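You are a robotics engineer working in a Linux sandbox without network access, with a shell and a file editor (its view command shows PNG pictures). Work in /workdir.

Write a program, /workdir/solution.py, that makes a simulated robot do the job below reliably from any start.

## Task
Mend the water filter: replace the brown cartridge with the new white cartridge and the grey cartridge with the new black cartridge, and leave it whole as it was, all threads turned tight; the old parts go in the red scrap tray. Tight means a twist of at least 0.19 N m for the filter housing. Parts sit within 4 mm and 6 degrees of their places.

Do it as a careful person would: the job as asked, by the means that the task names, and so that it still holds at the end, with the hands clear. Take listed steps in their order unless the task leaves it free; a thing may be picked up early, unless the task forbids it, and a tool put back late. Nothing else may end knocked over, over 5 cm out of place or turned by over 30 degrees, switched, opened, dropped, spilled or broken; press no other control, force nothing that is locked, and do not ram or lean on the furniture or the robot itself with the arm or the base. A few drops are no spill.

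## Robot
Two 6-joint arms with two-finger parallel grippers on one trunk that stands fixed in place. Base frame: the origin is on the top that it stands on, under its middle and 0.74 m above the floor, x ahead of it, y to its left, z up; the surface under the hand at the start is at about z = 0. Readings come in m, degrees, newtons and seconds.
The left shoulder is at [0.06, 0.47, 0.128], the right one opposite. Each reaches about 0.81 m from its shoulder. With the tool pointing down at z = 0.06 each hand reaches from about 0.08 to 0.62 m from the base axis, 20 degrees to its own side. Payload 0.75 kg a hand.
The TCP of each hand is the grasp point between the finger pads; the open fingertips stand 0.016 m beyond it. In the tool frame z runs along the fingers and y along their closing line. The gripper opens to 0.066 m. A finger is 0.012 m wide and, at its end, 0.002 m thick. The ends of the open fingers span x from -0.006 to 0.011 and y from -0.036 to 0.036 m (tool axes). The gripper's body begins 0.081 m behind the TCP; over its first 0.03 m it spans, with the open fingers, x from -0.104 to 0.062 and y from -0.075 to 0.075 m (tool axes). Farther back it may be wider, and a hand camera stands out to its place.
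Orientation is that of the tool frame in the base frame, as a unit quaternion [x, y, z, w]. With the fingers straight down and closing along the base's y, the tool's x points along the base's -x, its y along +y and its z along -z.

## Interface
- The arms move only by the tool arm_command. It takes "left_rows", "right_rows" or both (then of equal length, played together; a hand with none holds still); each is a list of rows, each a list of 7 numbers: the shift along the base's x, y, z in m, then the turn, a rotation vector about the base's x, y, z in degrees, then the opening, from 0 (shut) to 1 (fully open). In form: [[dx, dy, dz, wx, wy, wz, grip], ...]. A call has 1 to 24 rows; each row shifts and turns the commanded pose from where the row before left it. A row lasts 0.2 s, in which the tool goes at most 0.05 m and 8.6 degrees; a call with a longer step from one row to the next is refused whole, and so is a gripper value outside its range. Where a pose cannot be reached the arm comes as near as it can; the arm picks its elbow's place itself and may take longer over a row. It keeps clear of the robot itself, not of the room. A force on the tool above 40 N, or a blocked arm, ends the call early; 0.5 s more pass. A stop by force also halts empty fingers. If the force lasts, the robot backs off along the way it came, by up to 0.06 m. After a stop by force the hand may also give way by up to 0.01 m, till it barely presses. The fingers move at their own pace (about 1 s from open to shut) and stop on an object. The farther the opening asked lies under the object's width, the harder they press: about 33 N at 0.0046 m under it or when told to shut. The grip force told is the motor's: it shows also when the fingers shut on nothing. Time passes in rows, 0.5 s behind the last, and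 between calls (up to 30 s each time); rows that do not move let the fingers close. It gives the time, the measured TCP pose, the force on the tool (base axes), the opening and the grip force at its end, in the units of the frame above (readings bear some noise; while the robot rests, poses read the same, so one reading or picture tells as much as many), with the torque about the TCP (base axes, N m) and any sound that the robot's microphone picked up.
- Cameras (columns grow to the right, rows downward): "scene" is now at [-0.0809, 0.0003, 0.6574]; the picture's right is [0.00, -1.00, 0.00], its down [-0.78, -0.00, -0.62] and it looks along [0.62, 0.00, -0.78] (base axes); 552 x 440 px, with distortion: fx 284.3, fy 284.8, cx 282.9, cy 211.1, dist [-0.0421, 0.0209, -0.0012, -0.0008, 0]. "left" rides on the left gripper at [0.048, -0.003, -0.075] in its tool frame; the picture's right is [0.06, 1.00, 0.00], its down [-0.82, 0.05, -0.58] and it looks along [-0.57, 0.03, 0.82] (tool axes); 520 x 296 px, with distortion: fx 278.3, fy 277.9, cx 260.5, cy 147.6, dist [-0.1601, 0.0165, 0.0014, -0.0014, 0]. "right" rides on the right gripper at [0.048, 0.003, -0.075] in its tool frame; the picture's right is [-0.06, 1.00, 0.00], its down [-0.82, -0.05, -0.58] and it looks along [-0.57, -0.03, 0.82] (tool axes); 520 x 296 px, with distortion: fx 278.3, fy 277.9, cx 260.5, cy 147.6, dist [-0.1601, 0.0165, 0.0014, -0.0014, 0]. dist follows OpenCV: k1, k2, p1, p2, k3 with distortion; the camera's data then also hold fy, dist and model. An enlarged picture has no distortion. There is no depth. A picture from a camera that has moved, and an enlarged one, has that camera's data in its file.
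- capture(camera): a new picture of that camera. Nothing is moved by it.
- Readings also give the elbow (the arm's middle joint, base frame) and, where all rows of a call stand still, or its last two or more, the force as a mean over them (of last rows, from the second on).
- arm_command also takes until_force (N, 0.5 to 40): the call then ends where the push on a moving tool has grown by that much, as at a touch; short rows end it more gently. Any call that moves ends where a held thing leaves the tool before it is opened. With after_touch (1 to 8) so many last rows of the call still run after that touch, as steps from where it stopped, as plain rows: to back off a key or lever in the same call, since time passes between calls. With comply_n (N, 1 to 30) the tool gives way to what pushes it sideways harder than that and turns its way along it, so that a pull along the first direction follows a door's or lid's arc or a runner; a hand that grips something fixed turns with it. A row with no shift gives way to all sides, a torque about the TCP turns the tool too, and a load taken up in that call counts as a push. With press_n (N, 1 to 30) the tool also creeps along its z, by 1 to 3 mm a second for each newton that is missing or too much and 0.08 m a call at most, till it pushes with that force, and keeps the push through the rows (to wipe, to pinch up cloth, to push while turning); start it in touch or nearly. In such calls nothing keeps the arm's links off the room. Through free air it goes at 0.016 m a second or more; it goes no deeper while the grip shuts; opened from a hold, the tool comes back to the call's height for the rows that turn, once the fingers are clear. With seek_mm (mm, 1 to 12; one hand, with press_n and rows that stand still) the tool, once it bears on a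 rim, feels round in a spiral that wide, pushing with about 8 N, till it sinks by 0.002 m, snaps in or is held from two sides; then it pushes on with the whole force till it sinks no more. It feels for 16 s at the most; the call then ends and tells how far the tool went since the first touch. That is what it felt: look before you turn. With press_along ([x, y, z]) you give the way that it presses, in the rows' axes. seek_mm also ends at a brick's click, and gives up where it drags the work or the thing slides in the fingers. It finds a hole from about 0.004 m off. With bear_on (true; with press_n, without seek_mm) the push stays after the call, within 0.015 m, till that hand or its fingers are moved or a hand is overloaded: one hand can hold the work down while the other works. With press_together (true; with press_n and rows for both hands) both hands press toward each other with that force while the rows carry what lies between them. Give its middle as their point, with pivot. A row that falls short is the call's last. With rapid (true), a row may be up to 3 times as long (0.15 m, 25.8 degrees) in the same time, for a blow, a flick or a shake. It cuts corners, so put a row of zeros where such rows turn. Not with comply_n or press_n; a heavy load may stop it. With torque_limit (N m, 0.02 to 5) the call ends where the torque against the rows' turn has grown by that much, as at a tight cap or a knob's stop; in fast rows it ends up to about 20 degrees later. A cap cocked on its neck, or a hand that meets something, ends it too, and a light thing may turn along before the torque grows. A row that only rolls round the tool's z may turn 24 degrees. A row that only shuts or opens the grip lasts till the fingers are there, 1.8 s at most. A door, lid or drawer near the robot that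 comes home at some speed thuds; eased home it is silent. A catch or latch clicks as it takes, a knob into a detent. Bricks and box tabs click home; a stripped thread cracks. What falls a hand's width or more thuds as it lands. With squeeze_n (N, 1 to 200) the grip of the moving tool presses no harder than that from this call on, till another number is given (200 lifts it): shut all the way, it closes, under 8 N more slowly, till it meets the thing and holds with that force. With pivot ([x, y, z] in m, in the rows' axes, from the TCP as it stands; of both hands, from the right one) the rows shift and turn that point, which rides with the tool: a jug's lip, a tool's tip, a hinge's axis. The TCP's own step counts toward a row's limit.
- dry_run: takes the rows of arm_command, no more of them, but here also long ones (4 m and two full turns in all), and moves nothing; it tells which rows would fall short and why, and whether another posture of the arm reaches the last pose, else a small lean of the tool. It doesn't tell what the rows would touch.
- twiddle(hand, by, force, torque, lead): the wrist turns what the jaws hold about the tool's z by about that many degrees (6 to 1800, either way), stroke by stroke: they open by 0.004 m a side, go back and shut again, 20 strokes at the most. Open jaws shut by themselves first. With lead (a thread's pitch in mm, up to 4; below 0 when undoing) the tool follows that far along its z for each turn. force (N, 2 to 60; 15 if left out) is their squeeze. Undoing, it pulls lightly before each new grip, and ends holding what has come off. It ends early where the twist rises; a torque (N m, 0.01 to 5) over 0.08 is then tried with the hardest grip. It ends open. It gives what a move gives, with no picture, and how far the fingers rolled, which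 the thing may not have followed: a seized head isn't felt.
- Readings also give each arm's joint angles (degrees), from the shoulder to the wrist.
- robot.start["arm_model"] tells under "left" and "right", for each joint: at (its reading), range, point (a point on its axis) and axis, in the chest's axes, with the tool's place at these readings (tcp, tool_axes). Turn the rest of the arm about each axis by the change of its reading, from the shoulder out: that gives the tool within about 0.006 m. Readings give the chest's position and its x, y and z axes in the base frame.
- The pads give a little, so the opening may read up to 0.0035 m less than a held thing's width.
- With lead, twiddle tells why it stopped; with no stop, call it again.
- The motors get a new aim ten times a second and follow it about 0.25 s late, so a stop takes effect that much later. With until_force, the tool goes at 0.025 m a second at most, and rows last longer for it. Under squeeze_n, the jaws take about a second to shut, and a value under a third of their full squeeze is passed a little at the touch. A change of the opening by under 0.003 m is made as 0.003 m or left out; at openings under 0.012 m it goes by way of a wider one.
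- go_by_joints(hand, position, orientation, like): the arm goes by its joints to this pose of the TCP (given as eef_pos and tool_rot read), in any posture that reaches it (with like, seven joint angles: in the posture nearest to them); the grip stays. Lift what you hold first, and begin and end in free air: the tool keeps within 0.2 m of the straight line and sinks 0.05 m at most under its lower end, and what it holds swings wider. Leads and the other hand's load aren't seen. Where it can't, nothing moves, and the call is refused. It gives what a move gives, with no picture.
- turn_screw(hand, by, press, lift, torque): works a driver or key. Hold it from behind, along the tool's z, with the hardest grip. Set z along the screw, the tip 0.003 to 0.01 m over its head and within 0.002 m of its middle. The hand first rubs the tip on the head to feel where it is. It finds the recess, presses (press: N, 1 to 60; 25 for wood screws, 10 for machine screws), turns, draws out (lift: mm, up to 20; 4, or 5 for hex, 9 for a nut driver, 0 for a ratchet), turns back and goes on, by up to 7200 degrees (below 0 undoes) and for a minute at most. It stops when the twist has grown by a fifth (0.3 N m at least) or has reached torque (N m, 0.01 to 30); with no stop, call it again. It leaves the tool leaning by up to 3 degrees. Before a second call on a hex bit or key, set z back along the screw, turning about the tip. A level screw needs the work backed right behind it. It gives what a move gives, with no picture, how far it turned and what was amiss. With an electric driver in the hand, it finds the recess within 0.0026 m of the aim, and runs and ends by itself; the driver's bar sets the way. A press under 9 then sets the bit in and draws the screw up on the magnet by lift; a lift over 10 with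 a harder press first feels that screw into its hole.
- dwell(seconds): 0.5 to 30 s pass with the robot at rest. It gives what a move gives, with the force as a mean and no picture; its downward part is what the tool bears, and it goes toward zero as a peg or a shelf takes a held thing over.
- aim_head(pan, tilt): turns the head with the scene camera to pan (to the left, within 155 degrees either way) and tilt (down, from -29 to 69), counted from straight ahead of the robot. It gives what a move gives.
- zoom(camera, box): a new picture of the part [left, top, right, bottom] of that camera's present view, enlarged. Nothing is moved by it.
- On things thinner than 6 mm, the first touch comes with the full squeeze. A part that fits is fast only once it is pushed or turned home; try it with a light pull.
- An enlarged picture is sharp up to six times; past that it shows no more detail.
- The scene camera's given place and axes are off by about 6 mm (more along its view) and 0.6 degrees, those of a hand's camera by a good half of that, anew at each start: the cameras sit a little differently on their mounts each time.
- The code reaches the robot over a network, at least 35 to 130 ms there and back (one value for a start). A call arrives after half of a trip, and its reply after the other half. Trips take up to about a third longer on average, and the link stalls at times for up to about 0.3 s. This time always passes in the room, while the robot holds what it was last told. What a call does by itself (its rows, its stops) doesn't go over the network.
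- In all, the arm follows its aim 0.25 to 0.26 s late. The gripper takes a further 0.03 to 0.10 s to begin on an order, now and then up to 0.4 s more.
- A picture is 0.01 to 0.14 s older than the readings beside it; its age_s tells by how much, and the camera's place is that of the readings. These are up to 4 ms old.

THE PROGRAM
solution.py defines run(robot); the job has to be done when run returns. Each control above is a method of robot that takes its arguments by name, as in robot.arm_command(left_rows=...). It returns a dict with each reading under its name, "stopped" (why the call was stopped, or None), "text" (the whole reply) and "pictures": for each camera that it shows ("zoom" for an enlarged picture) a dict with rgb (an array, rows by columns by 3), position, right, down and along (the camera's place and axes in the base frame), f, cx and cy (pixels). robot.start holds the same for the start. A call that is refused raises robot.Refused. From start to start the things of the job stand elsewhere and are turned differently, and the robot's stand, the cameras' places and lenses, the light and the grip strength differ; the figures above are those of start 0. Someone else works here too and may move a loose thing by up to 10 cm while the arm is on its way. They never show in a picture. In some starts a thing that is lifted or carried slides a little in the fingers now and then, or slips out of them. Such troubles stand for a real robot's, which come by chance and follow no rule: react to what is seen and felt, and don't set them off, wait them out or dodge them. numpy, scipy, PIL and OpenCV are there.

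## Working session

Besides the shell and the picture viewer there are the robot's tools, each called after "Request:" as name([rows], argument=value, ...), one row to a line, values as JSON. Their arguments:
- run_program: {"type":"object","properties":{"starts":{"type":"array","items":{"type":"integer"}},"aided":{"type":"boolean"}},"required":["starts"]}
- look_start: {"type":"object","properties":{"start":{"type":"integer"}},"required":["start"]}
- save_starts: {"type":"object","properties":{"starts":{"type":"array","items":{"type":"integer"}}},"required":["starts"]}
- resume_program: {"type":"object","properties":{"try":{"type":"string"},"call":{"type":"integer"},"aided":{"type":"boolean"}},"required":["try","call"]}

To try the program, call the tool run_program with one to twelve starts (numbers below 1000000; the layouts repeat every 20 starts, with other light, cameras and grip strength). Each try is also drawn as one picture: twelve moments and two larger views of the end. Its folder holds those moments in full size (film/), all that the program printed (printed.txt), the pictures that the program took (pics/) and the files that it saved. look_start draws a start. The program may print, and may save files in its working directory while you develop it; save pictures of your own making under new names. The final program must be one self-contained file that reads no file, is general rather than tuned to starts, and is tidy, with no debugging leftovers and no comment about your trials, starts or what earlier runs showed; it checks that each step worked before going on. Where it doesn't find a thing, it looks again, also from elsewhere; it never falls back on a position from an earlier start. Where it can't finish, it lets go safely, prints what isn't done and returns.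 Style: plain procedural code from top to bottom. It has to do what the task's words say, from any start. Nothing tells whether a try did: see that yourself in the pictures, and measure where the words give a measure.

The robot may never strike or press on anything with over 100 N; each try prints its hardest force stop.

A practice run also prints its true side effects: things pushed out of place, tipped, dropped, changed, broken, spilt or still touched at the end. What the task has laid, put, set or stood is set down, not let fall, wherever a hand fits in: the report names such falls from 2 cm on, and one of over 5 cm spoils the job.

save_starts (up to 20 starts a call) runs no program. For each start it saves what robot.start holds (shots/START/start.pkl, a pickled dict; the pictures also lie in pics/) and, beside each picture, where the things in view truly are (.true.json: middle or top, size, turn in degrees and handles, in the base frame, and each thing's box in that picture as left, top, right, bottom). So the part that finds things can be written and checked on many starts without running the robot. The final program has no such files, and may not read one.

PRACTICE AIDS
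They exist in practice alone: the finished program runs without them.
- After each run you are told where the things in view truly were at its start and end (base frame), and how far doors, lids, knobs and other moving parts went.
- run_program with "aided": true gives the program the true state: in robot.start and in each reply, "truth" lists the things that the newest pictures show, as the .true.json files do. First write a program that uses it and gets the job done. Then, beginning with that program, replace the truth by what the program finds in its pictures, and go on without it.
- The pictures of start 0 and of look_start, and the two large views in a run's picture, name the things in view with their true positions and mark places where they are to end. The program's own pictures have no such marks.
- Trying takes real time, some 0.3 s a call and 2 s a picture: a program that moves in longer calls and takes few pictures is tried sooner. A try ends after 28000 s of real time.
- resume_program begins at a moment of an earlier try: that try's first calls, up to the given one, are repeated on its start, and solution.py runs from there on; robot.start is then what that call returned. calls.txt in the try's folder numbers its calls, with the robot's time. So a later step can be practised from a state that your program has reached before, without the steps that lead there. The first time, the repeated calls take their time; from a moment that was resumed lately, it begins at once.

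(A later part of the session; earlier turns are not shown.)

```bash
cd /workdir && cat src/a_base.py src/c_move.py
```

```text
"""Mends the water filter with two arms.

Each thing is modelled by convex pieces. Matching their outlines to the pictures finds the
things and, at the same time, shows how far the cameras and the joint readings are off. The same
pieces keep the hands and their loads clear of everything else.

Poses are 4 x 4 frames, in metres and radians. A thing's frame lies in the middle of its foot.
"""
import cv2
import numpy as np
from numpy.linalg import inv, norm
from scipy.sparse.csgraph import dijkstra
from scipy.spatial.transform import Rotation

HANDS = ('left', 'right')
UP = np.array([0.0, 0.0, 1.0])

state = {}   # the robot, its latest readings and what has been learnt of its errors
things = {}  # name -> kind, what it is on (None while it is lost) and its pose on that


class Trouble(Exception):
    """A step did not work."""


# ------------------------------------------------------------------------------------ frames

def frame(place=(0, 0, 0), turn=(0, 0, 0)):
    result = np.eye(4)
    result[:3, :3] = cv2.Rodrigues(np.array(turn, float))[0]
    result[:3, 3] = place
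    return result


def spin(degrees):
    return frame(turn=(0, 0, np.radians(degrees)))


def about(point, turn, shift=0):
    """A turn about a point, then a shift."""
    result = frame(turn=turn)
    result[:3, 3] = point - result[:3, :3] @ point + shift
    return result


def raised(pose, height):
    return frame((0, 0, height)) @ pose


def apply(pose, points):
    return np.asarray(points) @ pose[..., :3, :3].swapaxes(-1, -2) + pose[..., None, :3, 3]


def difference(start, end):
    """The shift and the rotation vector that lead from one pose to the other."""
    return end[:3, 3] - start[:3, 3], Rotation.from_matrix(end[:3, :3] @ start[:3, :3].T).as_rotvec()


def heading_of(pose):
    """By how many degrees a frame's y axis is turned from the base's."""
    return np.degrees(np.arctan2(-pose[0, 1], pose[1, 1]))


def unit(vectors):
    return vectors / (norm(vectors, axis=-1, keepdims=True) + 1e-12)


def angle(first, second):
    return np.degrees(np.arccos(np.clip((first * second).sum(-1), -1, 1)))


def grid(*values):
    return np.stack(np.meshgrid(*values, indexing='ij'), -1).reshape(-1, len(values))


def leaning(tilt):
    """A tool frame that points down, leaning by tilt degrees toward +x, and closes along y."""
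    return frame(turn=(0, np.radians(180 - tilt), 0))


# ------------------------------------------------------------------------------------ shapes

FACES = np.array([(np.cos(a) * np.cos(b), np.sin(a) * np.cos(b), np.sin(b)) for a, b in
                  np.radians(grid(np.arange(0, 360, 22.5), (-60, -30, 0, 30, 60)))] + [UP, -UP])


def piece(colour, corners):
    """A convex piece; one without a colour only hides things and stands in the way."""
    corners = np.array(corners, float)
    middle = corners.mean(0)
    return {'colour': colour, 'corners': corners, 'bounds': (corners @ FACES.T).max(0),
            'middle': middle, 'radius': norm(corners - middle, axis=1).max()}


def lathe(colour, *rings, x=0.0, y=0.0):
    """A round piece through rings of (height, radius)."""
    turns = np.radians(np.arange(0, 360, 7.5))
    return piece(colour, [(x + r * np.cos(a), y + r * np.sin(a), z) for z, r in rings for a in turns])


def slab(colour, half_x, half_y, zs, corner, fillets):
    """A box with round corners whose lower and upper edges are rounded by the two fillets."""
    turns = np.radians(np.arange(3.75, 360, 7.5))
    way = np.stack([np.cos(turns), np.sin(turns)], -1)
    core = np.sign(way) * (half_x - corner, half_y - corner)
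    levels = [(z + side * fillet * (1 - np.sin(a)), corner - fillet * (1 - np.cos(a)))
              for z, side, fillet in zip(zs, (1, -1), fillets) for a in np.radians((0, 30, 60, 90))]
    return piece(colour, np.unique([(*xy, z) for z, radius in levels for xy in core + way * radius], axis=0))


def block(colour, xs, ys, zs):
    return piece(colour, grid(xs, ys, zs))


def cartridge(body, caps=None):
    ends = [lathe('hole', (z, 0.0078)) for z in (0, 0.12)]
    if caps:
        return ends + [lathe(caps, (0, 0.0222), (0.0063, 0.0232)), lathe(body, (0.0063, 0.0215), (0.1137, 0.0215)),
                       lathe(caps, (0.1137, 0.0232), (0.12, 0.0222))]
    return ends + [lathe(body, (0, 0.0218), (0.002, 0.0226), (0.118, 0.0226), (0.12, 0.0218))]


SOCKETS = (0.07, -0.07)
SHAPES = {
    'filter': [slab('white', 0.0543, 0.1345, (0, 0.03), 0.0046, (0.004, 0.004)),
               lathe('white', (0.03, 0.0109), (0.161, 0.0109)), lathe('white', (0.161, 0.008), (0.171, 0.0076)),
               block(None, (0.04, 0.084), (-0.123, -0.11), (0.03, 0.07)),
               block(None, (0.071, 0.085), (-0.123, -0.11), (0.07, 0.2)),
               block(None, (0.071, 0.085), (-0.195, -0.11), (0.18, 0.224))]
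    + [lathe('blue', (0.0303, 0.038), (0.036, 0.038), y=y) for y in SOCKETS]
    + [lathe('white', (0.036, 0.034), (0.06, 0.034), y=y) for y in SOCKETS],
    'cover': [slab('white', 0.0494, 0.1192, (0, 0.0514), 0.013, (0.008, 0.009)),
              slab('blue', 0.0078, 0.0398, (0.0514, 0.0722), 0.004, (0, 0.0039))],
    'housing': [lathe('blue', (0, 0.0389), (0.0167, 0.0389), (0.026, 0.03)), lathe(None, (0.026, 0.03), (0.1, 0.03)),
                lathe('blue', (0.1002, 0.0301), (0.111, 0.0301), (0.116, 0.027)),
                lathe('blue', (0.116, 0.0196), (0.134, 0.0196))],
    'white': cartridge('white'),
    'black': cartridge(None, 'green'),
    'brown': cartridge('brown'),
    'grey': cartridge('grey'),
    'tray': [block('red', (x * 0.078, x * 0.084), (-0.095, 0.095), (0, 0.039)) for x in (-1, 1)]
    + [block('red', (-0.08, 0.08), (y * 0.093, y * 0.099), (0, 0.039)) for y in (-1, 1)]
    + [block('red', (-0.078, 0.078), (-0.093, 0.093), (0, 0.004))],
    'leaflet': [piece('white', [(x, y, z) for x, z in ((-0.0955, 0), (0.053, 0.266)) for y in (-0.21, 0.21)]),
                block('white', (-0.09, 0.0965), (-0.208, 0.208), (0, 0.002))],
    'fingers': [piece('black', [(x, side * y, z) for z, xs, ys in ((0.016, (-0.0024, 0.0076), (0.033, 0.035)),
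                                                                     (-0.012, (-0.007, 0.0156), (0.033, 0.046)))
                                for x in xs for y in ys]) for side in (-1, 1)],
    'robot': [lathe(None, (0, 0.048), (0.135, 0.038)),
              piece(None, [(x, y, z) for x, z in ((-0.03, 0.1), (0.02, 0.1), (-0.12, 0.65), (-0.05, 0.65))
                           for y in (-0.025, 0.025)])]
    + [lathe(None, (0, r), (z, r), x=0.06, y=y) for r, z in ((0.115, 0.04), (0.07, 0.16)) for y in (-0.47, 0.47)],
}
CARTRIDGES = ('white', 'black', 'brown', 'grey')
WIDTH = {'cover': 0.0155, 'housing': 0.039, **dict.fromkeys(CARTRIDGES, 0.0445)}  # where it is held
PINCH = {'cover': 0.067, 'housing': 0.1305, **dict.fromkeys(CARTRIDGES, 0.102)}   # how high it is held

COVER_SEAT = 0.14      # heights of the feet of the parts on the filter
CARTRIDGE_SEAT = 0.036
HOUSING_TIGHT = 0.048
HOUSING_LOOSE = 0.057
THREAD_PITCH = 0.003
TIGHTENING = 0.45      # N m as read, which leaves room for the wrist's friction
TRAY_FLOOR = 0.004


def distance(part, points):
    return (points @ FACES.T - part['bounds']).max(-1)


def skin(kind):
    """Points spread over the surface of a thing."""
    points = []
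    for part in SHAPES[kind]:
        low, high = part['corners'].min(0), part['corners'].max(0)
        inner = grid(*[np.linspace(a, b, 2 + int((b - a) / 0.016)) for a, b in zip(low, high)])
        points += [part['corners'][::3], inner[abs(distance(part, inner) + 0.002) < 0.0035]]
    points = np.vstack(points)
    return points[np.unique(np.round(points / 0.012), axis=0, return_index=True)[1]]


SKIN = {kind: skin(kind) for kind in WIDTH}


# ------------------------------------------------------------------- the arms and their errors

UPPER_ARM, FOREARM, WRIST_TO_TCP = 0.306, 0.3, 0.2

# One vector holds all that is estimated. Its last three parts are taken anew for each look.
MOUNT = {'scene': slice(0, 6), 'left': slice(6, 12), 'right': slice(12, 18)}  # camera on its mount
OFFSETS = {'left': slice(18, 24), 'right': slice(24, 30)}                     # joint readings
SHIFTS = {'left': slice(30, 36), 'right': slice(36, 42)}                      # arm's foot, gripper
FILTER = slice(42, 45)                                                        # x, y and heading
SLACK = {'left': slice(45, 51), 'right': slice(51, 57)}                       # play of the tool
MOVE = slice(57, 63)                                                          # the thing looked at
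LASTING = 45
FIRST_DOUBT = np.r_[[0.005] * 3, [0.008] * 3, ([0.004] * 3 + [0.007] * 3) * 2,
                    [0.015, 0.01, 0.01, 0.04, 0.04, 0.05] * 2, ([0.004] * 3 + [0.0015] * 3) * 2, 0.05, 0.05, 0.2]
DRIFT = np.r_[[0.0] * 18, [0.0004, 0.0004, 0.0004, 0.001, 0.001, 0.001] * 2, [0.0] * 15]
SLACK_DOUBT = np.array(([0.0005] * 3 + [0.003] * 3) * 2)


def joints(hand, tools):
    """A point on each of the six joint axes and their directions, for one tool frame or many."""
    along = tools[..., :3, 2]
    wrist = tools[..., :3, 3] - WRIST_TO_TCP * along
    shoulder = state['shoulder'][hand] + 0 * wrist
    span = norm(wrist - shoulder, axis=-1, keepdims=True)
    line = (wrist - shoulder) / span
    side = unit(np.cross(UP, line))
    cosine = np.clip((UPPER_ARM ** 2 + span ** 2 - FOREARM ** 2) / (2 * UPPER_ARM * span), -1, 1)
    elbow = shoulder + UPPER_ARM * (cosine * line + np.sqrt(1 - cosine ** 2) * np.cross(line, side))
    fore = unit(wrist - elbow)
    return ([shoulder, shoulder, elbow, wrist, wrist, wrist],
            [UP, side, side, fore, unit(np.cross(fore, along)), along])


def skewed(hand, pose, axes, errors):
    """The true tool frame for one that is read; with the errors negated, the other way round."""
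    for point, axis, offset in reversed(list(zip(*axes, errors[OFFSETS[hand]]))):
        pose = about(point, axis * offset) @ pose
    at_foot, at_gripper = errors[SHIFTS[hand]].reshape(2, 3)
    return frame(at_foot) @ pose @ frame(at_gripper)


def reading(hand, reply=None):
    reply = reply or state['reply']
    return frame(reply[hand + '_eef_pos'], Rotation.from_quat(reply[hand + '_tool_rot']).as_rotvec())


def arms_now():
    return {hand: (reading(hand), joints(hand, reading(hand))) for hand in HANDS}


def anchor(on, errors=None, arms=None):
    """The true frame of what a thing is on: the table, the filter or a hand."""
    errors = state['errors'] if errors is None else errors
    if on in HANDS:
        told, axes = arms[on] if arms else (reading(on), joints(on, reading(on)))
        return skewed(on, told, axes, errors) @ frame(*errors[SLACK[on]].reshape(2, 3))
    if on == 'table':
        return np.eye(4)
    x, y, heading = errors[FILTER]
    return frame((x, y, 0), (0, 0, heading))


def place_of(name):
    return anchor(things[name]['on']) @ things[name]['pose']


def note(name, on, place):
    """Records that a thing is on something, at this place in the room."""
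    things[name].update(on=on, pose=inv(anchor(on)) @ place)


def lose(name):
    """Records that a thing is not where it was. Its last place in the room is kept."""
    things[name].update(on=None, pose=place_of(name))


def ask(control, **arguments):
    robot = state['robot']
    try:
        reply = getattr(robot, control)(**arguments)
    except robot.Refused as refusal:
        raise Trouble(f'{control} was refused: {refusal}')
    if 'left_eef_pos' in reply:
        state['reply'] = reply
        state['heard'] += ' '.join(line for line in reply['text'].splitlines() if line.startswith('heard'))
    return reply


# ------------------------------------------------------------------------------------ moving

HOME = {hand: frame((0.28, y, 0.33)) @ leaning(0) for hand, y in zip(HANDS, (0.5, -0.5))}
LEVERS = np.array([0.35, 1, 1, 0.25, 0.25, 0.2])  # metres of way for each part of a posture
JOINT_LAG = np.array([0.002, 0.015, 0.004, 0.001, 0.001, 0.001])  # radians
RANDOM = np.random.default_rng(0)


def load_of(hand):
    return next((name for name in things if things[name]['on'] == hand), None)


def gaps(points, skip=()):
    """The distance from each point to the nearest thing that is not held, up to 0.1 m."""
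    gap = np.full(len(points), 0.1)
    for name, thing in things.items():
        if name not in skip and thing['on'] and thing['on'] not in HANDS:
            local = apply(inv(place_of(name)), points)
            for part in SHAPES[thing['kind']]:
                near = np.flatnonzero(norm(local - part['middle'], axis=1) - part['radius'] < gap)
                gap[near] = np.minimum(gap[near], distance(part, local[near]))
    return gap


def hand_points(opening):
    """Points on the fingers and on the gripper's body, in the tool's frame."""
    sections = ((0.016, 0.007, 0.003), (0.002, 0.011, 0.009), (-0.014, 0.016, 0.016), (-0.03, 0.021, 0.022),
                (-0.046, 0.026, 0.028), (-0.062, 0.03, 0.034))
    fingers = [(x * half, side * (opening / 2 + out * thick), z) for z, half, thick in sections
               for x, out, side in grid((-1, 0, 1), (0, 1), (-1, 1))]
    body = grid(np.linspace(-0.104, 0.062, 9), np.linspace(-0.075, 0.075, 7), [-0.081])
    return np.vstack([fingers, body, grid((-0.13, 0.065), (-0.025, 0.025), (-0.11, -0.15)), [(0.055, 0, -0.066)]])


def room(hand, tools, opening, load=None, skip=()):
    """For each tool frame, the least gap of hand, forearm and load to the things and the table."""
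    points = hand_points(opening) if load is None else np.vstack([hand_points(opening), load])
    elbow, wrist = joints(hand, tools)[0][2:4]
    forearm = wrist[:, None] + np.linspace(0, 1, 7)[:, None] * (elbow - wrist)[:, None]
    points = np.concatenate([apply(tools, points), forearm], 1)
    gap = np.minimum(gaps(points.reshape(-1, 3), skip).reshape(points.shape[:2]), points[..., 2])
    gap[:, -7:] -= 0.045
    return gap.min(1)


def strain(hand, tools):
    """How awkward each tool frame is for the arm; infinite where it cannot be reached."""
    points, axes = joints(hand, tools)
    span = norm(points[3] - points[0], axis=-1)
    pitch, swing, roll = angle(axes[3], axes[5]), angle(axes[1], axes[4]), angle(axes[4], tools[..., :3, 1])
    outward = norm((points[3] - points[0])[..., :2], axis=-1)
    reached = ((outward > 0.1) & (span > 0.2) & (span < 0.595)
               & (pitch > 20) & (pitch < 121) & (swing < 80) & (roll < 165))
    cost = ((np.maximum(span - 0.54, 0) / 0.035) ** 2 + (np.maximum(0.18 - outward, 0) / 0.04) ** 2
            + (roll / 130) ** 2 + (np.maximum(50 - pitch, 0) / 20) ** 2)
    return np.where(reached, cost, np.inf)


def crowding(gap):
    return np.where(gap > 0.004, (np.maximum(0.025 - gap, 0) / 0.01) ** 2, np.inf)


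def send(hand, steps, expected=(), **options):
    """Plays steps of shift and turn. Gives True if they ended early for an expected reason."""
    rows = []
    for step in steps:
        count = int(max(norm(step[:3]) / 0.049, np.degrees(norm(step[3:])) / 8.5)) + 1
        rows += [np.r_[step[:3] / count, np.degrees(step[3:]) / count, state['grip'][hand]].tolist()] * count
    for first in range(0, len(rows), 24):
        reply = ask('arm_command', **{hand + '_rows': rows[first:first + 24]}, **options)
        for row in rows[first:first + 24]:
            state['aim'][hand] = frame(turn=np.radians(row[3:6])) @ state['aim'][hand]
        stopped = reply['stopped']
        if stopped or 'out of reach' in reply['text']:
            state['aim'][hand] = reading(hand)
        if stopped and any(words in stopped for words in expected):
            return True
        if stopped:
            raise Trouble(stopped)
    return False


def jacobian(hand, tool):
    points, axes = np.array(joints(hand, tool))
    return np.vstack([np.cross(axes, tool[:3, 3] - points).T, axes.T])


def move(hand, poses, step=0.03, turn_step=7.0, lead=6, **options):
    """Moves the tool through true poses, at most step metres and turn_step degrees a row.

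    Friction makes each joint trail its command; where a joint turns back, that lag is added.
    """
    steps, tool, lag = [], reading(hand), state['lag'][hand]
    to_aim = np.eye(6)
    to_aim[3:, 3:] = state['aim'][hand][:3, :3] @ tool[:3, :3].T
    for pose in poses:
        shift, turn = difference(tool, skewed(hand, pose, joints(hand, pose), -state['errors']))
        count = int(max(norm(shift) / step, np.degrees(norm(turn)) / turn_step)) + 1
        wanted = np.r_[shift, turn] / count
        for _ in range(count):
            slopes, before = jacobian(hand, tool), lag
            lag = np.clip(lag + lead * np.linalg.solve(slopes, wanted), -JOINT_LAG, JOINT_LAG)
            steps.append(to_aim @ wanted + slopes @ (lag - before))
            tool = about(tool[:3, 3], wanted[3:], wanted[:3]) @ tool
    stopped = send(hand, steps, **options)
    shift, turn = difference(reading(hand), tool)
    if 'out of reach' in state['reply']['text'] and max(norm(shift), 0.1 * norm(turn)) > 0.02:
        raise Trouble(f'the {hand} hand falls short')
    short = np.linalg.solve(jacobian(hand, tool), np.r_[shift, turn])
    state['lag'][hand] = np.clip(lag + short, -JOINT_LAG, JOINT_LAG) * (not stopped)
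    return stopped


def nudge(hand, shift, turn=(0, 0, 0), **options):
    """Adds a small step to the command, as is needed where the hand may bear on something."""
    tool = anchor(hand)
    return move(hand, [about(tool[:3, 3], turn, shift) @ tool], step=0.0085, lead=0, **options)


def push_of(hand):
    """The force with which the hand presses down; negative where it pulls."""
    return state['reply'][hand + '_wrist_force'][2]


def gentle_step(hand):
    """A step up that changes the push by about 3 N: the arm is softer the farther it reaches."""
    return UP * (0.0005 + 0.011 * norm((reading(hand)[:3, 3] - state['shoulder'][hand])[:2]) ** 2)


def bear(hand, newtons, until=None):
    """Presses down, or eases off, till the hand bears with this force or a sound is heard."""
    way = np.sign(push_of(hand) - newtons)
    for _ in range(25):
        if way * (push_of(hand) - newtons) < 1 or (until and until in state['heard']):
            break
        if nudge(hand, way * gentle_step(hand), expected=['limit']):
            break
    if not newtons:
        state['lag'][hand] = np.zeros(6)


def settle(hand, pose, within=0.0015, **options):
    """Moves to a pose and works off what the soft joints leave over."""
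    for _ in range(10):
        shift, turn = difference(anchor(hand), pose)
        if norm(shift) < within and norm(turn) < within / 0.1:
            return
        move(hand, [pose], **options)


def set_fingers(hand, opening):
    state['grip'][hand] = min(opening / 0.066, 1.0)
    send(hand, [np.zeros(6)])


def forearm_turns(wrists):
    bearing, out, up = wrists.T
    span = np.hypot(out, up)
    droop = np.arccos(np.clip((FOREARM ** 2 + span ** 2 - UPPER_ARM ** 2) / (2 * FOREARM * span), -1, 1))
    return Rotation.from_euler('ZY', np.stack([bearing, np.arctan2(out, up) + droop], -1))


def postures_of(hand, tools):
    """For each tool frame, the wrist's bearing, distance and height from the shoulder, and its three angles."""
    x, y, up = (tools[:, :3, 3] - WRIST_TO_TCP * tools[:, :3, 2] - state['shoulder'][hand]).T
    wrists = np.stack([np.arctan2(y, x), np.hypot(x, y), up], -1)
    return np.hstack([wrists, (forearm_turns(wrists).inv() * Rotation.from_matrix(tools[:, :3, :3])).as_euler('ZYZ')])


def tools_at(hand, postures):
    bearing, out, up = postures[:, :3].T
    tools = np.tile(np.eye(4), (len(postures), 1, 1))
    tools[:, :3, :3] = (forearm_turns(postures[:, :3]) * Rotation.from_euler('ZYZ', postures[:, 3:])).as_matrix()
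    tools[:, :3, 3] = (state['shoulder'][hand] + np.stack([out * np.cos(bearing), out * np.sin(bearing), up], -1)
                       + WRIST_TO_TCP * tools[:, :3, 2])
    return tools


def way_length(start, end):
    return norm((end - start) * LEVERS, axis=-1)


def between(start, end, spacing):
    """Postures that change evenly from one to another, so that no joint meets its end on the way."""
    return np.linspace(start, end, int(way_length(start, end) / spacing) + 2)


def advance(hand, start, end, margin, ends):
    """Goes from one posture to another, or halfway to what is in the way. Near the ends, less room will do."""
    name, postures = load_of(hand), between(start, end, 0.015)
    load = apply(things[name]['pose'], SKIN[things[name]['kind']]) if name else None
    tools = np.concatenate([ends, tools_at(hand, postures)])
    gap = room(hand, tools, state['reply'][hand + '_opening'], load)
    away = norm(tools[2:, None, :3, 3] - ends[:, :3, 3], axis=-1)
    clear = gap[2:] >= np.minimum(margin, (gap[:2] - 0.003 + 0.1 * away).min(1))
    return end if clear.all() else postures[clear.argmin() // 2]


def detours(hand, ends):
    """Postures over the table: first above the ends of a route, then ever more widely about it."""
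    first, last = postures_of(hand, ends)
    tools = [raised(end, height) for height in (0.04, 0.09, 0.14) for end in ends]
    for spread in np.linspace(0.06, 0.2, 130):
        posture = first + RANDOM.uniform() * (last - first) + RANDOM.normal(0, spread / LEVERS)
        tools += [raised(tools_at(hand, posture[None])[0], 0.06)]
        tools += [frame(RANDOM.normal(0.04 * UP, spread)) @ end for end in ends]
    tools = np.array(tools)
    over_table = (abs(tools[:, :3, 3] - (0.3, 0, 0.3)) < (0.3, 0.6, 0.25)).all(1)
    return postures_of(hand, tools[over_table & np.isfinite(strain(hand, tools))])


def route(hand, goal):
    """The postures of a way to the goal that keeps the hand and its load clear.

    Ways branch out from both ends till two of them meet; then their corners are cut.
    """
    ends = np.array([anchor(hand), goal])
    first, last = postures_of(hand, ends)
    for margin in (0.027, 0.018, 0.012):
        trees = [[first]], [[last]]
        for number, target in enumerate([last, *detours(hand, ends)]):
            for tree in trees[::(-1) ** number]:
                way = min(tree, key=lambda branch: way_length(branch[-1], target))
                tree.append(way + [advance(hand, way[-1], target, margin, ends)])
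                target = tree[-1][-1]
            if (trees[0][-1][-1] == trees[1][-1][-1]).all():
                rest, way = trees[0][-1][1:] + trees[1][-1][-2::-1], [first]
                while rest:
                    skipped = max(index for index, posture in enumerate(rest)
                                  if not index or (advance(hand, way[-1], posture, margin, ends) == posture).all())
                    way, rest = way + [rest[skipped]], rest[skipped + 1:]
                return way
    raise Trouble(f'the {hand} hand finds no clear way')


def travel(hand, goal, within=0.005):
    way = route(hand, goal)
    for start, end in zip(way, way[1:]):
        tools = tools_at(hand, between(start, end, 0.028))
        move(hand, tools[1:], step=0.04, turn_step=8.4)
        settle(hand, tools[-1], within)


def is_home(hand):
    shift, turn = difference(reading(hand), HOME[hand])
    return norm(shift) < 0.04 and norm(turn) < 0.4


def go_home(hand):
    if not is_home(hand):
        travel(hand, HOME[hand], 0.02)
    if state['grip'][hand] < 1:
        set_fingers(hand, 0.066)


def unwind(hand):
    """Takes an empty hand up and then home by its joints, for when one of them is at its end."""
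    send(hand, [np.r_[UP * max(0.36 - reading(hand)[2, 3], 0), 0, 0, 0]])
    if reading(hand)[2, 3] < 0.3:
        raise Trouble(f'the {hand} hand is stuck')
    ask('go_by_joints', hand=hand, position=HOME[hand][:3, 3].tolist(), like=[0, -20, 0, 90, 0, 110, 0],
        orientation=Rotation.from_matrix(HOME[hand][:3, :3]).as_quat().tolist())
    state['aim'][hand] = reading(hand)


def lower(hand, pose):
    """Goes down toward a pose in small steps till the load bears. Gives the height left over."""
    heights, forces, asked = [], [], []
    for _ in range(40):
        shift, turn = difference(anchor(hand), pose)
        heights.append(-shift[2])
        forces.append(push_of(hand))
        sunk = -np.diff(heights)
        behind = (asked - sunk)[1:]  # the first step only takes up the joints' play
        held_up = (behind[-8:].sum() > (0.012 if forces[-1] > 7 else 0.026)
                   or (behind[-3:].sum() > 0.0065 and heights[-1] < 0.006))
        pushed = len(asked) >= 2 and sunk[-1] < asked[-1] / 2 and forces[-1] > max(min(forces[1:]), 3) + 9
        if held_up or pushed or heights[-1] < -0.02:
            break
        asked.append(np.clip(heights[-1] / 3, 0.003, 0.008))
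        gain = 0.6 if len(heights) < 2 or sunk[-1] > 0.0015 else 0
        nudge(hand, np.r_[gain * shift[:2], -asked[-1]], gain * turn)
    return heights[-1]
```

```bash
cd /workdir && cat src/e_job.py | sed -n 1,400p
```

```text
# ------------------------------------------------------------------------ picking and placing

APPROACH = 0.065  # from how far back the fingers come straight at a thing


def is_lying(name):
    return abs(place_of(name)[2, 2]) < 0.5


def grips(name):
    """The tool frames, in a thing's own frame, with which it can be held, and their tilts from its axis."""
    kind = things[name]['kind']
    ways = list(grid(range(0, 61, 5), (90, -90) if kind == 'cover' else [0], [0]))
    if is_lying(name):
        ways += list(grid((60, 75, 90, 105), [0], (0, 180)))
    return [(tilt, frame((0, 0, PINCH[kind])) @ spin(heading) @ leaning(tilt) @ spin(roll) @ frame((-0.003, 0, -0.008)))
            for tilt, heading, roll in ways]


def symmetries(kind):
    """The turns that leave a thing as it is."""
    turns = [np.eye(4)] if kind == 'cover' else [spin(heading) for heading in range(0, 360, 15)]
    if kind in CARTRIDGES:
        turns += [frame((0, 0, 0.12), (np.pi, 0, 0)) @ turn for turn in turns]
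    return np.array(turns)


def lift_height(kind, on):
    """How far a thing has to rise to be free of its seat."""
    if on == 'table':
        return 0.05
    return {'cover': 0.06, 'housing': 0.118}.get(kind, 0.04)


def righted(name, on, pose):
    """The pose from which a thing is lifted: in a socket, it is first stood upright."""
    if on == 'table':
        return pose
    seat = anchor('filter') @ state['seat'][name]
    return seat @ spin(heading_of(inv(seat) @ pose))


def best_pose(hand, name, grip, poses, on, costs=0.0):
    """Of these poses of a thing, and their turns, the one at which this grip suits the hand best."""
    kind = things[name]['kind']
    turns = symmetries(kind)
    poses, upright = [(np.reshape(some, (-1, 1, 4, 4)) @ turns).reshape(-1, 4, 4)
                      for some in (poses, [righted(name, on, pose) for pose in poses])]
    costs = np.repeat(np.zeros(len(poses) // len(turns)) + costs, len(turns)) + slant(poses @ grip)
    poses, upright, costs = [some[np.isfinite(costs)] for some in (poses, upright, costs)]
    stages = np.array([poses] + [raised(upright, lift_height(kind, on) * share) for share in (0.5, 1)]) @ grip
    costs = costs + strain(hand, stages).max(0)
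    order = np.argsort(costs)[:min(np.isfinite(costs).sum(), 100)]
    if not len(order):
        return np.inf, None
    tools = np.concatenate([*stages[:, order], stages[0, order] @ frame((0, 0, -APPROACH))])
    costs = costs[order] + crowding(room(hand, tools, open_for(kind), skip=[name]).reshape(4, -1).min(0))
    return costs.min(), poses[order[costs.argmin()]]


def slant(tools):
    """The cost of fingers that do not close level; infinite where the gripper's body meets the table."""
    lowest = apply(tools, [(-0.13, 0, -0.11), (0.065, 0, -0.11)])[..., 2].min(-1)
    return np.where((lowest > 0.01) & (abs(tools[..., 2, 1]) < 0.4), 30 * tools[..., 2, 1] ** 2, np.inf)


def open_for(kind):
    return 0.036 if kind == 'cover' else 0.066


def free_spots(name):
    """Poses on bare, visible table for a thing to stand at, and how cramped each is."""
    view, cell = state['bare view'], 0.005
    cells = grid(*[np.arange(low, high, cell) for low, high in TABLE], [0])
    shape = (len(np.arange(*TABLE[0], cell)), -1)
    tones = tone(colours(view, pixels(view, apply(inv(eye(view)), cells)).reshape(*shape, 2)))
    wood = np.nanmedian(tones[(norm(cells - (0.3, 0, 0), axis=1) < 0.35).reshape(shape)], 0)
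    bare = norm((tones - wood) * (1, 0.7, 0.3), axis=-1) < 0.2
    bare = cv2.medianBlur(np.pad(bare, 1).astype(np.uint8), 3)
    margin = cv2.distanceTransform(bare, cv2.DIST_L2, 3)[1:-1, 1:-1] * cell
    kind = things[name]['kind']
    rests = [spin(heading) for heading in (range(0, 360, 30) if kind == 'cover' else [0])]
    rests += rest_poses(name, lying=True)[::3] * int(is_lying(name))
    spots = grid(np.arange(0.1, 0.57, 0.03), np.arange(-0.6, 0.61, 0.03), [0])
    poses = np.array([frame(spot) @ rest for spot in spots for rest in rests])
    feet = apply(poses, SKIN[kind][SKIN[kind][:, 2] < 0.003])
    if is_lying(name):
        feet = np.hstack([feet, apply(poses, np.linspace(0, PINCH[kind] + 0.02, 6)[:, None] * UP)])
    feet[..., 2] = 0.02
    index = np.clip(((feet[..., :2] - np.array(TABLE)[:, 0]) / cell).astype(int), 0, np.array(margin.shape) - 1)
    free = margin[index[..., 0], index[..., 1]].min(1)
    poses, feet, free = [some[free > 0.012] for some in (poses, feet, free)]
    gap = gaps(feet.reshape(-1, 3), [name]).reshape(feet.shape[:2]).min(1)
    costs = (np.maximum(0.05 - free, 0) / 0.03) ** 2 + (np.maximum(0.09 - gap, 0) / 0.03) ** 2
    return poses[gap > 0.03], costs[gap > 0.03]


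def stopovers(name, onward):
    """Poses on the table, and the costs of taking a thing on from them in one of these ways."""
    kind = things[name]['kind']
    poses, costs = free_spots(name)
    rest_of_way = []
    for option in onward:
        tools = poses[:, None] @ symmetries(kind) @ option['grip']
        strains = strain(option['hand'], raised(tools, 0.05)) + slant(tools)
        gap = room(option['hand'], tools[range(len(poses)), strains.argmin(1)], open_for(kind), skip=[name])
        rest_of_way.append(strains.min(1) + crowding(gap) + option['placing'])
    return poses, costs + np.min(rest_of_way, 0), 'table'


def destinations(name, where):
    """The poses that will do for a thing, their costs, and what it is then on."""
    if where == 'tray':
        spots = grid((-0.03, 0, 0.03), (-0.045, 0, 0.045), [TRAY_FLOOR])
        poses = np.array([place_of('tray') @ frame(spot) for spot in spots])
        gap = gaps(poses[:, :3, 3] + 0.02 * UP, [name, 'tray'])
        costs = 20 * abs(spots[:, 0]) + 2 * (spots[:, 1] == 0) + 100 * np.maximum(0.06 - gap, 0)
        return poses[gap > 0.035], costs[gap > 0.035], 'table'
    if where == 'table':
        poses, costs = free_spots(name)
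        in_the_middle = np.maximum(0.3 - abs(poses[:, 1, 3]), 0) / 0.1
        return poses, costs + in_the_middle + 2 * norm(poses[:, :2, 3] - place_of(name)[:2, 3], axis=1), 'table'
    return [anchor('filter') @ state['seat'][name]], np.zeros(1), 'socket'


def plan(name, where):
    """Chooses the hand and the grip; after failed tries, chance has a say. Where no grip suits
    both ends, also gives the ways in which the thing may be taken on from the table."""
    poses, costs, then_on = destinations(name, where)
    options = []
    for hand in HANDS:
        for tilt, grip in grips(name):
            picking, pose = best_pose(hand, name, grip, [place_of(name)], things[name]['on'])
            picking += (tilt / 30) ** 2 + RANDOM.uniform(0, state['failed tries'] ** 2)
            placing = best_pose(hand, name, grip, poses, then_on, costs)[0] + (tilt / 30) ** 2
            options.append({'hand': hand, 'tilt': tilt, 'grip': grip, 'pose': pose,
                            'picking': picking, 'placing': placing, 'both': picking + placing})
    direct, picking, placing = [cheapest(options, key) for key in ('both', 'picking', 'placing')]
    if direct['both'] >= picking['picking'] + placing['placing'] + 7:
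        onward = [cheapest([one for one in options if one['hand'] == hand and one['tilt'] >= tilt], 'placing')
                  for hand in HANDS for tilt in (0, 60)]
        poses, costs, then_on = stopovers(name, onward)
        for option in options:
            option['by table'] = option['picking']
            if np.isfinite(option['picking']):
                option['by table'] += best_pose(option['hand'], name, option['grip'], poses, then_on, costs)[0]
        if cheapest(options, 'by table')['by table'] < direct['both'] + 5:
            return cheapest(options, 'by table'), onward
    if not np.isfinite(direct['both']):
        raise Trouble(f'no hand can move the {name}')
    return direct, None


def cheapest(options, key):
    return min(options, key=lambda option: option[key])


def drawn_back(hand, tool, far):
    """A tool frame drawn back along the fingers, leaning outward where the arm's reach needs it."""
    leans = np.linspace(0, 8 * far, 11)
    side = joints(hand, tool)[1][1]
    tools = np.array([about(tool[:3, 3], -side * lean) @ tool @ frame((0, 0, -far)) for lean in leans])
    return tools[(np.maximum(strain(hand, tools), 2) + 10 * leans).argmin()]


def approach(hand, name, grip):
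    """Brings the open fingers round a thing, looking at it again on the way."""
    set_fingers(hand, open_for(things[name]['kind']))
    travel(hand, drawn_back(hand, place_of(name) @ grip, APPROACH))
    for far in (0.028, 0.0):
        before = place_of(name)
        found = fit([take(hand)], name, 0.02 if far else 0.0, known=not far)
        if found != 'seen' and fit([take('scene')], name, known=True) == 'gone' and found == 'gone':
            lose(name)
            raise Trouble(f'the {name} is not where it was')
        things[name]['pose'] = things[name]['pose'] @ turn_back(before, place_of(name), things[name]['kind'])
        if norm(difference(before, place_of(name))[0]) > 0.008:
            settle(hand, drawn_back(hand, place_of(name) @ grip, APPROACH), 0.003)
        settle(hand, drawn_back(hand, place_of(name) @ grip, far), 0.003 if far else 0.002, step=0.012, turn_step=4)


def turn_back(before, after, kind):
    """Undoes any turn of a round thing about its own axis, which no picture can tell."""
    turn = inv(after) @ before
    return np.eye(4) if kind == 'cover' else spin(np.degrees(np.arctan2(turn[1, 0], turn[0, 0])))


def is_holding(hand, name):
    return abs(state['reply'][hand + '_opening'] - WIDTH[things[name]['kind']]) < 0.006


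def grasp(hand, name):
    """Shuts the fingers. If they land on the wider part below a knob, tries again higher up."""
    kind = things[name]['kind']
    for _ in range(3):
        set_fingers(hand, 0)
        if is_holding(hand, name):
            return
        if kind != 'housing' or state['reply'][hand + '_opening'] < WIDTH[kind]:
            break
        set_fingers(hand, open_for(kind))
        nudge(hand, 0.004 * UP)
    raise Trouble(f'the {hand} hand has no hold of the {name}')


def inspect(hand, name):
    """Measures how a held thing sits in the fingers, between which it may have slid or swung."""
    if not is_holding(hand, name):
        raise Trouble(f'the {name} has slipped')
    views = [take(hand), enlarge('scene', apply(place_of(name), [(0, 0, 0.04)])[0], 0.15)]
    before = things[name]['pose']
    for swing in np.radians((0, 15, -15, 30, -30)):
        things[name]['pose'] = frame(turn=(0, swing, 0)) @ before
        if fit(views, name, 0.012, strict=True) == 'seen':
            return
    things[name]['pose'] = before
    fit(views, name, 0.012)


def slide(hand, name, base, height):
    """Takes a held thing straight up or down, to some height over a pose."""
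    tool = base @ inv(things[name]['pose'])
    now = anchor(hand)[2, 3] - tool[2, 3]
    for stage in np.linspace(now, height, int(abs(height - now) / 0.03) + 2)[1:]:
        settle(hand, raised(tool, stage), 0.002, step=0.008)


def comes_up(hand, name, newtons):
    """Pulls at a held thing, step by step and with this force at most, till it rises."""
    height = place_of(name)[2, 3]
    for _ in range(24):
        stopped = nudge(hand, gentle_step(hand) * (2 if push_of(hand) > -10 else 1), expected=['limit'])
        if place_of(name)[2, 3] > height + 0.008:
            return True
        if stopped or push_of(hand) < -newtons:
            break
    return False


def is_threaded(name):
    return things[name]['kind'] == 'housing' and things[name]['fast'] and things[name]['on'] != 'table'


def pick(hand, name, pose, grip):
    """Takes a thing from the table or its seat and lifts it clear."""
    kind, on = things[name]['kind'], things[name]['on']
    note(name, on, pose)
    approach(hand, name, grip)
    start = righted(name, on, place_of(name))
    if is_threaded(name):
        twist_off(hand, name, grip)
    else:
        grasp(hand, name)
        note(name, hand, place_of(name))
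        if norm(difference(place_of(name), start)[1]) > 0.08:
            settle(hand, raised(start, 0.004) @ inv(things[name]['pose']), 0.004, step=0.005, turn_step=2)
        if not comes_up(hand, name, 25 if kind == 'housing' else 36):
            things[name]['fast'] = True
            release(hand, name, on)
            raise Trouble(f'the {name} does not come up')
    things[name]['fast'] = False
    slide(hand, name, start, lift_height(kind, on))
    inspect(hand, name)


def release(hand, name, on):
    """Lets go of a thing that bears on something, and draws the hand back."""
    bear(hand, 0)
    note(name, on, place_of(name))
    set_fingers(hand, open_for(things[name]['kind']))
    back_off(hand)


def back_off(hand):
    tool = anchor(hand)
    move(hand, [drawn_back(hand, tool, far) for far in (0.015, 0.03, 0.05)], step=0.012, turn_step=4)
    settle(hand, drawn_back(hand, tool, 0.05), 0.006)


def carry(hand, name, where, onward=None):
    """Carries a held thing to above a place that is free, and gives that place."""
    for _ in range(4):
        poses, costs, on = stopovers(name, onward) if onward else destinations(name, where)
        cost, goal = best_pose(hand, name, inv(things[name]['pose']), poses, on, costs)
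        if not np.isfinite(cost):
            raise Trouble(f'the {hand} hand cannot reach a place for the {name}')
        travel(hand, raised(goal, lift_height(things[name]['kind'], on)) @ inv(things[name]['pose']), 0.003)
        if on != 'table' or not survey():
            return goal, on
    raise Trouble(f'the place for the {name} keeps changing')


def set_down(hand, name, goal):
    inspect(hand, name)
    slide(hand, name, goal, 0.02)
    if lower(hand, goal @ inv(things[name]['pose'])) > 0.01:
        raise Trouble(f'something is under the {name}')
    place = place_of(name)
    release(hand, name, 'table')
    note(name, 'table', frame((place - goal)[:3, 3] * (1, 1, 0)) @ goal)


def seat(hand, name, goal):
    """Puts a held part in its seat on the filter, feeling for the way in where it has to."""
    kind = things[name]['kind']
    near = {'cover': 0.028, 'housing': 0.02}.get(kind, 0.036)
    inspect(hand, name)
    settle(hand, raised(goal, lift_height(kind, 'socket')) @ inv(things[name]['pose']))
    for _ in range(4):
        inspect(hand, name)
        slide(hand, name, goal, near)
        inspect(hand, name)
        settle(hand, raised(goal, near) @ inv(things[name]['pose']))
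        state['heard'] = ''
        left = lower(hand, goal @ inv(things[name]['pose']))
        if left > (0.0015 if kind == 'housing' else 0.004):
            send(hand, [np.zeros(6)] * 2, expected=['sank', 'felt', 'gave up', 'snap'],
                 press_n=5 if kind in CARTRIDGES else 8, seek_mm=6, press_along=[0, 0, -1])
        if kind == 'cover' and place_of(name)[2, 3] < goal[2, 3] + 0.005:
            bear(hand, 35, until='snap')
            bear(hand, 0)
        inspect(hand, name)
        left = place_of(name)[2, 3] - goal[2, 3]
        if 'snap' in state['heard'] if kind == 'cover' else -0.004 < left < 0.002 + 0.003 * (kind in CARTRIDGES):
            if kind == 'housing':
                turn_hand(hand, inv(things[name]['pose']), -23)
            release(hand, name, 'socket')
            things[name]['fast'] = kind not in CARTRIDGES and 'pop' not in state['heard']
            return note(name, 'socket', goal)
        bear(hand, 0)
        slide(hand, name, goal, near)
    raise Trouble(f'the {name} does not go into its seat')


def put(hand, name, where, onward=None):
    goal, on = carry(hand, name, where, onward)
    (set_down if on == 'table' else seat)(hand, name, goal)
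    go_home(hand)


def is_at(name, where):
    kind, on = things[name]['kind'], things[name]['on']
    if where == 'tray':
        middle = apply(inv(place_of('tray')) @ place_of(name), [(0, 0, 0.06)])[0]
        return on == 'table' and (abs(middle[:2]) < (0.07, 0.085)).all()
    if where == 'table':
        return on == 'table'
    if on != 'socket' or (kind == 'cover' and not things[name]['fast']):
        return on == 'filter'
    look_in_seat(name)
    locate(name)
    shift, turn = difference(state['seat'][name], things[name]['pose'])
    return things[name]['on'] == 'socket' and norm(shift[:2]) < 0.004 and shift[2] < 0.003 and norm(turn[:2]) < 0.07


def bring(name, where):
    """Brings a thing to the table, the tray or its seat, by way of the table if no hand reaches both."""
    for _ in range(4):
        survey()
        state['bare view'] = state['views']['scene']
        for needed in [name] + ['tray'] * (where == 'tray'):
            locate(needed)
        if is_at(name, where):
            return
        if is_threaded(name):
            unscrew(name)
        option, onward = plan(name, where)
        go_home(HANDS[option['hand'] == 'left'])
        pick(option['hand'], name, option['pose'], option['grip'])
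        put(option['hand'], name, where, onward)
    raise Trouble(f'the {name} does not stay where it is put')


# ------------------------------------------------------------------------------------ threads

def on_neck(name, height):
    """Records that a housing sits this high on its neck. Gives the frame of its foot."""
    height = np.clip(height, HOUSING_TIGHT, HOUSING_LOOSE)
    things[name].update(on='socket', pose=frame((*state['seat'][name][:2, 3], height)))
    return frame(place_of(name)[:3, 3])


def thread_height(name):
    """Measures how high a housing sits on its neck."""
    things[name]['on'] = 'socket'
    look_in_seat(name)
    if not things[name]['on']:
        things[name]['fast'] = False
        raise Trouble(f'the {name} is not upright on its neck')
    return things[name]['pose'][2, 3]


def plan_strokes(name):
    """The hand, the grip and the sweep (degrees) that suit turning a housing on its neck."""
    foot, best = frame(place_of(name)[:3, 3] * (1, 1, 0) + HOUSING_LOOSE * UP), (np.inf,)
    for hand in HANDS:
        for tilt in (0, 3, 6, 10, 15, 20, 25):
            grip = frame((0, 0, PINCH['housing'])) @ leaning(tilt) @ frame((0, 0, -0.008))
            for middle, sweep in grid(range(-120, 121, 15), (190, 150, 120, 90)):
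                tools = np.array([foot @ spin(middle + sweep * share) @ grip for share in np.linspace(-0.5, 0.5, 9)])
```

```bash
cd /workdir && cat src/e_job.py | sed -n 400,680p
```

```text
                tools = np.array([foot @ spin(middle + sweep * share) @ grip for share in np.linspace(-0.5, 0.5, 9)])
                cost = strain(hand, tools).max() + tilt * sweep / 700 + 600 / sweep
                if cost < best[0]:
                    cost += crowding(room(hand, raised(tools, -0.009), 0.066, skip=[name]).min() + 0.01)
                    best = min(best, (cost, hand, spin(middle) @ grip, sweep), key=lambda option: option[0])
    if not np.isfinite(best[0]):
        raise Trouble(f'no hand can turn the {name}')
    return best[1:]


def reach_for_knob(name, way):
    """Brings a hand to a housing that is to be turned left (way 1) or right (-1)."""
    hand, grip, sweep = plan_strokes(name)
    foot = on_neck(name, thread_height(name))
    grip = spin(-way * sweep / 2) @ grip
    approach(hand, name, inv(place_of(name)) @ foot @ grip)
    return hand, grip, way * sweep


def turn_hand(hand, grip, degrees, rise=0.0, **options):
    """Turns the hand about the axis of what it has in this grip. Gives True if the twist stopped it."""
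    foot = anchor(hand) @ inv(grip)
    return move(hand, [foot @ frame(rise * share * UP) @ spin(degrees * share) @ grip
                       for share in np.linspace(0, 1, int(abs(degrees) / 24) + 2)[1:]], lead=0, **options)


def stroke(hand, name, grip, sweep, **options):
    """Takes hold of a housing's knob and turns it by sweep degrees, following the thread."""
    height = things[name]['pose'][2, 3]
    start = on_neck(name, height) @ grip
    way = np.sign(sweep)
    done = (way * (heading_of(anchor(hand)) - heading_of(start)) + 60) % 360 - 60
    if done > 10:
        turn_hand(hand, grip, -way * done, turn_step=8.4)
    shift, turn = difference(anchor(hand), start)
    if norm(shift) > 0.0025 or norm(turn[:2]) > 0.03:
        settle(hand, start, 0.002)
    grasp(hand, name)
    rise = on_neck(name, height + sweep / 360 * THREAD_PITCH)[2, 3] - height
    return turn_hand(hand, grip, sweep, rise, **options)


def thread_left(name):
    """Measures by how many degrees a housing has to be turned to come free."""
    return (HOUSING_LOOSE - on_neck(name, thread_height(name))[2, 3]) / THREAD_PITCH * 360


def unscrew(name):
    """Undoes a housing so far that a little of its thread still holds it upright."""
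    counted = thread_left(name) - 80
    if counted < 60:
        return
    hand, grip, sweep = reach_for_knob(name, 1)
    for _ in range(int(2000 / sweep)):
        degrees = min(max(counted, thread_left(name) - 110), sweep)
        if degrees < 30:
            return back_off(hand)
        stroke(hand, name, grip, degrees, turn_step=8.4)
        set_fingers(hand, 0.066)
        counted -= degrees
    raise Trouble(f'the {name} does not come loose')


def twist_off(hand, name, grip):
    """Undoes the last of a housing's thread in strokes that end in the grip for lifting it."""
    place = place_of(name)
    tools = np.array([place @ spin(-degrees) @ grip for degrees in range(30, 91, 15)])
    fine = (strain(hand, tools) < 4) & (room(hand, tools, 0.066, skip=[name]) > 0.008)
    sweep = max(15 + 15 * np.cumprod(fine).sum(), 30)
    for _ in range(600 // sweep):
        settle(hand, place @ spin(-sweep) @ grip, 0.002)
        grasp(hand, name)
        note(name, hand, place @ spin(-sweep))
        turn_hand(hand, grip, sweep, turn_step=5, torque_limit=0.6, expected=['torque'])
        if comes_up(hand, name, 20):
            return
        bear(hand, 0)
        note(name, 'socket', place)
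        set_fingers(hand, 0.066)
    raise Trouble(f'the {name} does not come off its neck')


def tighten(name):
    """Turns a housing down till the twist has risen. Gives whether it is then home."""
    hand, grip, sweep = reach_for_knob(name, -1)
    for _ in range(int(1900 / -sweep)):
        height = on_neck(name, thread_height(name))[2, 3]
        nearly_home = height < HOUSING_TIGHT + 0.0008 - sweep / 360 * THREAD_PITCH
        stopped = stroke(hand, name, grip, sweep, turn_step=1.6 if nearly_home else 6.1,
                         torque_limit=0.3, expected=['torque'])
        for _ in range(10 if stopped else 0):
            if state['reply'][hand + '_ft_torque'][2] > TIGHTENING:
                break
            turn_hand(hand, grip, -1)
        twist = state['reply'][hand + '_ft_torque'][2]
        set_fingers(hand, 0.066)
        if twist > TIGHTENING:
            break
    is_tight = twist > TIGHTENING and thread_height(name) < HOUSING_TIGHT + 0.0015
    if is_tight:
        on_neck(name, HOUSING_TIGHT)
        things[name]['on'] = 'filter'
    back_off(hand)
    go_home(hand)
    return is_tight


# ------------------------------------------------------------------------------------ the job

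def begin(robot):
    start = robot.start
    state.update(robot=robot, reply=start, views={}, heard='', grip=dict.fromkeys(HANDS, 1.0),
                 lag=dict.fromkeys(HANDS, np.zeros(6)))
    state['shoulder'] = {hand: np.add(start['chest position'], start['arm_model'][hand]['point'][1]) for hand in HANDS}
    state['aim'] = {hand: reading(hand) for hand in HANDS}
    state['camera'] = {hand: inv(reading(hand)) @ as_view(hand, start['pictures'][hand])['told'] for hand in HANDS}


def start_afresh():
    """Sets up the things as not yet found, and the robot's errors as not yet known."""
    state.update(errors=np.zeros(MOVE.stop), doubt=np.diag(FIRST_DOUBT ** 2), under={},
                 seat={'cover': frame((0, 0, COVER_SEAT))})
    for kind in ('filter', 'cover', 'tray', 'leaflet', 'robot'):
        things[kind] = {'kind': kind, 'on': 'table' if kind == 'robot' else None, 'pose': np.eye(4)}
    for kind in CARTRIDGES:
        things[kind + ' cartridge'] = {'kind': kind, 'on': None, 'pose': np.eye(4)}
    things['cover'].update(pose=state['seat']['cover'], fast=True)
    for side, y in zip(HANDS, SOCKETS):
        things[side + ' housing'] = {'kind': 'housing', 'on': None, 'pose': frame((0, y, HOUSING_TIGHT)), 'fast': True}
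        state['seat'][side + ' housing'] = frame((0, y, HOUSING_LOOSE))


def get_ready():
    start_afresh()
    for hand in HANDS:
        go_home(hand)
    find_filter()
    ask('aim_head', pan=0, tilt=HEAD_TILT)
    for hand in HANDS:
        find_fingers(hand)
    look_round()
    for hand in HANDS:
        calibrate(hand)


def look_round():
    view = take('scene')
    for name in ('tray', 'leaflet', 'black cartridge', 'white cartridge'):
        if not things[name]['on']:
            search(view, name)


def take_cover_off():
    if things['cover']['on'] == 'filter':
        things['cover']['on'] = 'socket'
    bring('cover', 'table')
    look_round()
    for hand in HANDS:
        calibrate(hand)
    tell_cartridges_apart()


def tell_cartridges_apart():
    """Sees through the clear housings which socket holds the brown cartridge."""
    view = enlarge('scene', anchor('filter')[:3, 3] + 0.11 * UP, 0.15)
    redness = []
    for y in SOCKETS:
        patch = grid([-0.02], y + np.linspace(-0.008, 0.008, 5), np.linspace(0.085, 0.11, 5))
        spots = pixels(view, apply(inv(eye(view)) @ anchor('filter'), patch))
        redness.append(np.median(tone(colours(view, spots[None]))[0] @ (1, -1, 0)))
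    swaps = [('brown cartridge', 'white cartridge'), ('grey cartridge', 'black cartridge')]
    for (old, new), side, y in zip(swaps if redness[0] > redness[1] else swaps[::-1], HANDS, SOCKETS):
        state['seat'][old] = state['seat'][new] = frame((0, y, CARTRIDGE_SEAT))
        state['under'][side + ' housing'] = new
        things[old].update(on='socket', pose=state['seat'][old])


def put_housing_on(name):
    """Screws a housing on over its new cartridge. If it does not get tight, it is taken off again."""
    if things[name]['on'] == 'table':
        bring(state['under'][name], 'seat')
    bring(name, 'seat')
    if things[name]['on'] != 'filter' and not tighten(name):
        bring(name, 'table')
        raise Trouble(f'the {name} does not get tight')


def put_away(hand, name):
    """Leaves a held thing in its seat if it is all but there, or else stands it on the table."""
    place = place_of(name)
    shift = difference(anchor('filter') @ state['seat'].get(name, frame(UP)), place)[0]
    if norm(shift[:2]) < 0.006 and shift[2] < 0.012:
        lower(hand, raised(anchor(hand), -shift[2]))
        return release(hand, name, 'socket')
    if norm(shift[:2]) < 0.03:
        slide(hand, name, place, max(lift_height(things[name]['kind'], 'socket') - shift[2], 0))
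    elif place[2, 3] < 0.03:
        slide(hand, name, place, 0.04)
    put(hand, name, 'table')


def free_hand(hand):
    """Brings a hand home, empty, after trouble."""
    name = load_of(hand)
    if name and not is_holding(hand, name):
        lose(name)
    if load_of(hand):
        put_away(hand, name)
    elif not is_home(hand):
        set_fingers(hand, min(state['reply'][hand + '_opening'] + 0.028, 0.066))
        if anchor(hand)[2, 3] < 0.25 or room(hand, anchor(hand)[None], 0.066)[0] < 0.09:
            back_off(hand)
    try:
        go_home(hand)
    except Trouble:
        unwind(hand)


def recover():
    for _ in range(3):
        try:
            ask('dwell', seconds=1.5)
            for hand in sorted(HANDS, key=lambda side: not load_of(side)):
                free_hand(hand)
            return True
        except Trouble as trouble:
            print(f'While freeing the hands: {trouble}')
    return False


def let_go():
    """Sets down whatever is still held, right where it is."""
    for hand in filter(load_of, HANDS):
        name = load_of(hand)
        try:
            lower(hand, raised(anchor(hand), -place_of(name)[2, 3]))
            release(hand, name, 'table')
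        except Trouble as trouble:
            print(f'While letting go of the {name}: {trouble}')


def attempt(step, *arguments):
    """Does a step. After trouble it frees the hands, looks again and tries anew."""
    for failed in range(5):
        state['failed tries'] = failed
        try:
            step(*arguments)
            return True
        except Trouble as trouble:
            print(f'Trouble: {trouble}')
            if not recover():
                break
    return False


STEPS = [('finding the filter', get_ready),
         ('taking the cover off', take_cover_off),
         ('taking the left housing off', bring, 'left housing', 'table'),
         ('taking the right housing off', bring, 'right housing', 'table'),
         ('scrapping the brown cartridge', bring, 'brown cartridge', 'tray'),
         ('fitting the white cartridge', bring, 'white cartridge', 'seat'),
         ('scrapping the grey cartridge', bring, 'grey cartridge', 'tray'),
         ('fitting the black cartridge', bring, 'black cartridge', 'seat'),
         ('screwing the left housing on', put_housing_on, 'left housing'),
         ('screwing the right housing on', put_housing_on, 'right housing'),
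         ('putting the cover on', bring, 'cover', 'seat'),
         ('checking on the brown cartridge', bring, 'brown cartridge', 'tray'),
         ('checking on the grey cartridge', bring, 'grey cartridge', 'tray')]


def run(robot):
    begin(robot)
    for number, (_, step, *arguments) in enumerate(STEPS):
        if not attempt(step, *arguments):
            let_go()
            print('Not done: ' + ', '.join(entry[0] for entry in STEPS[number:]))
            return
    print('The filter is mended.')
```

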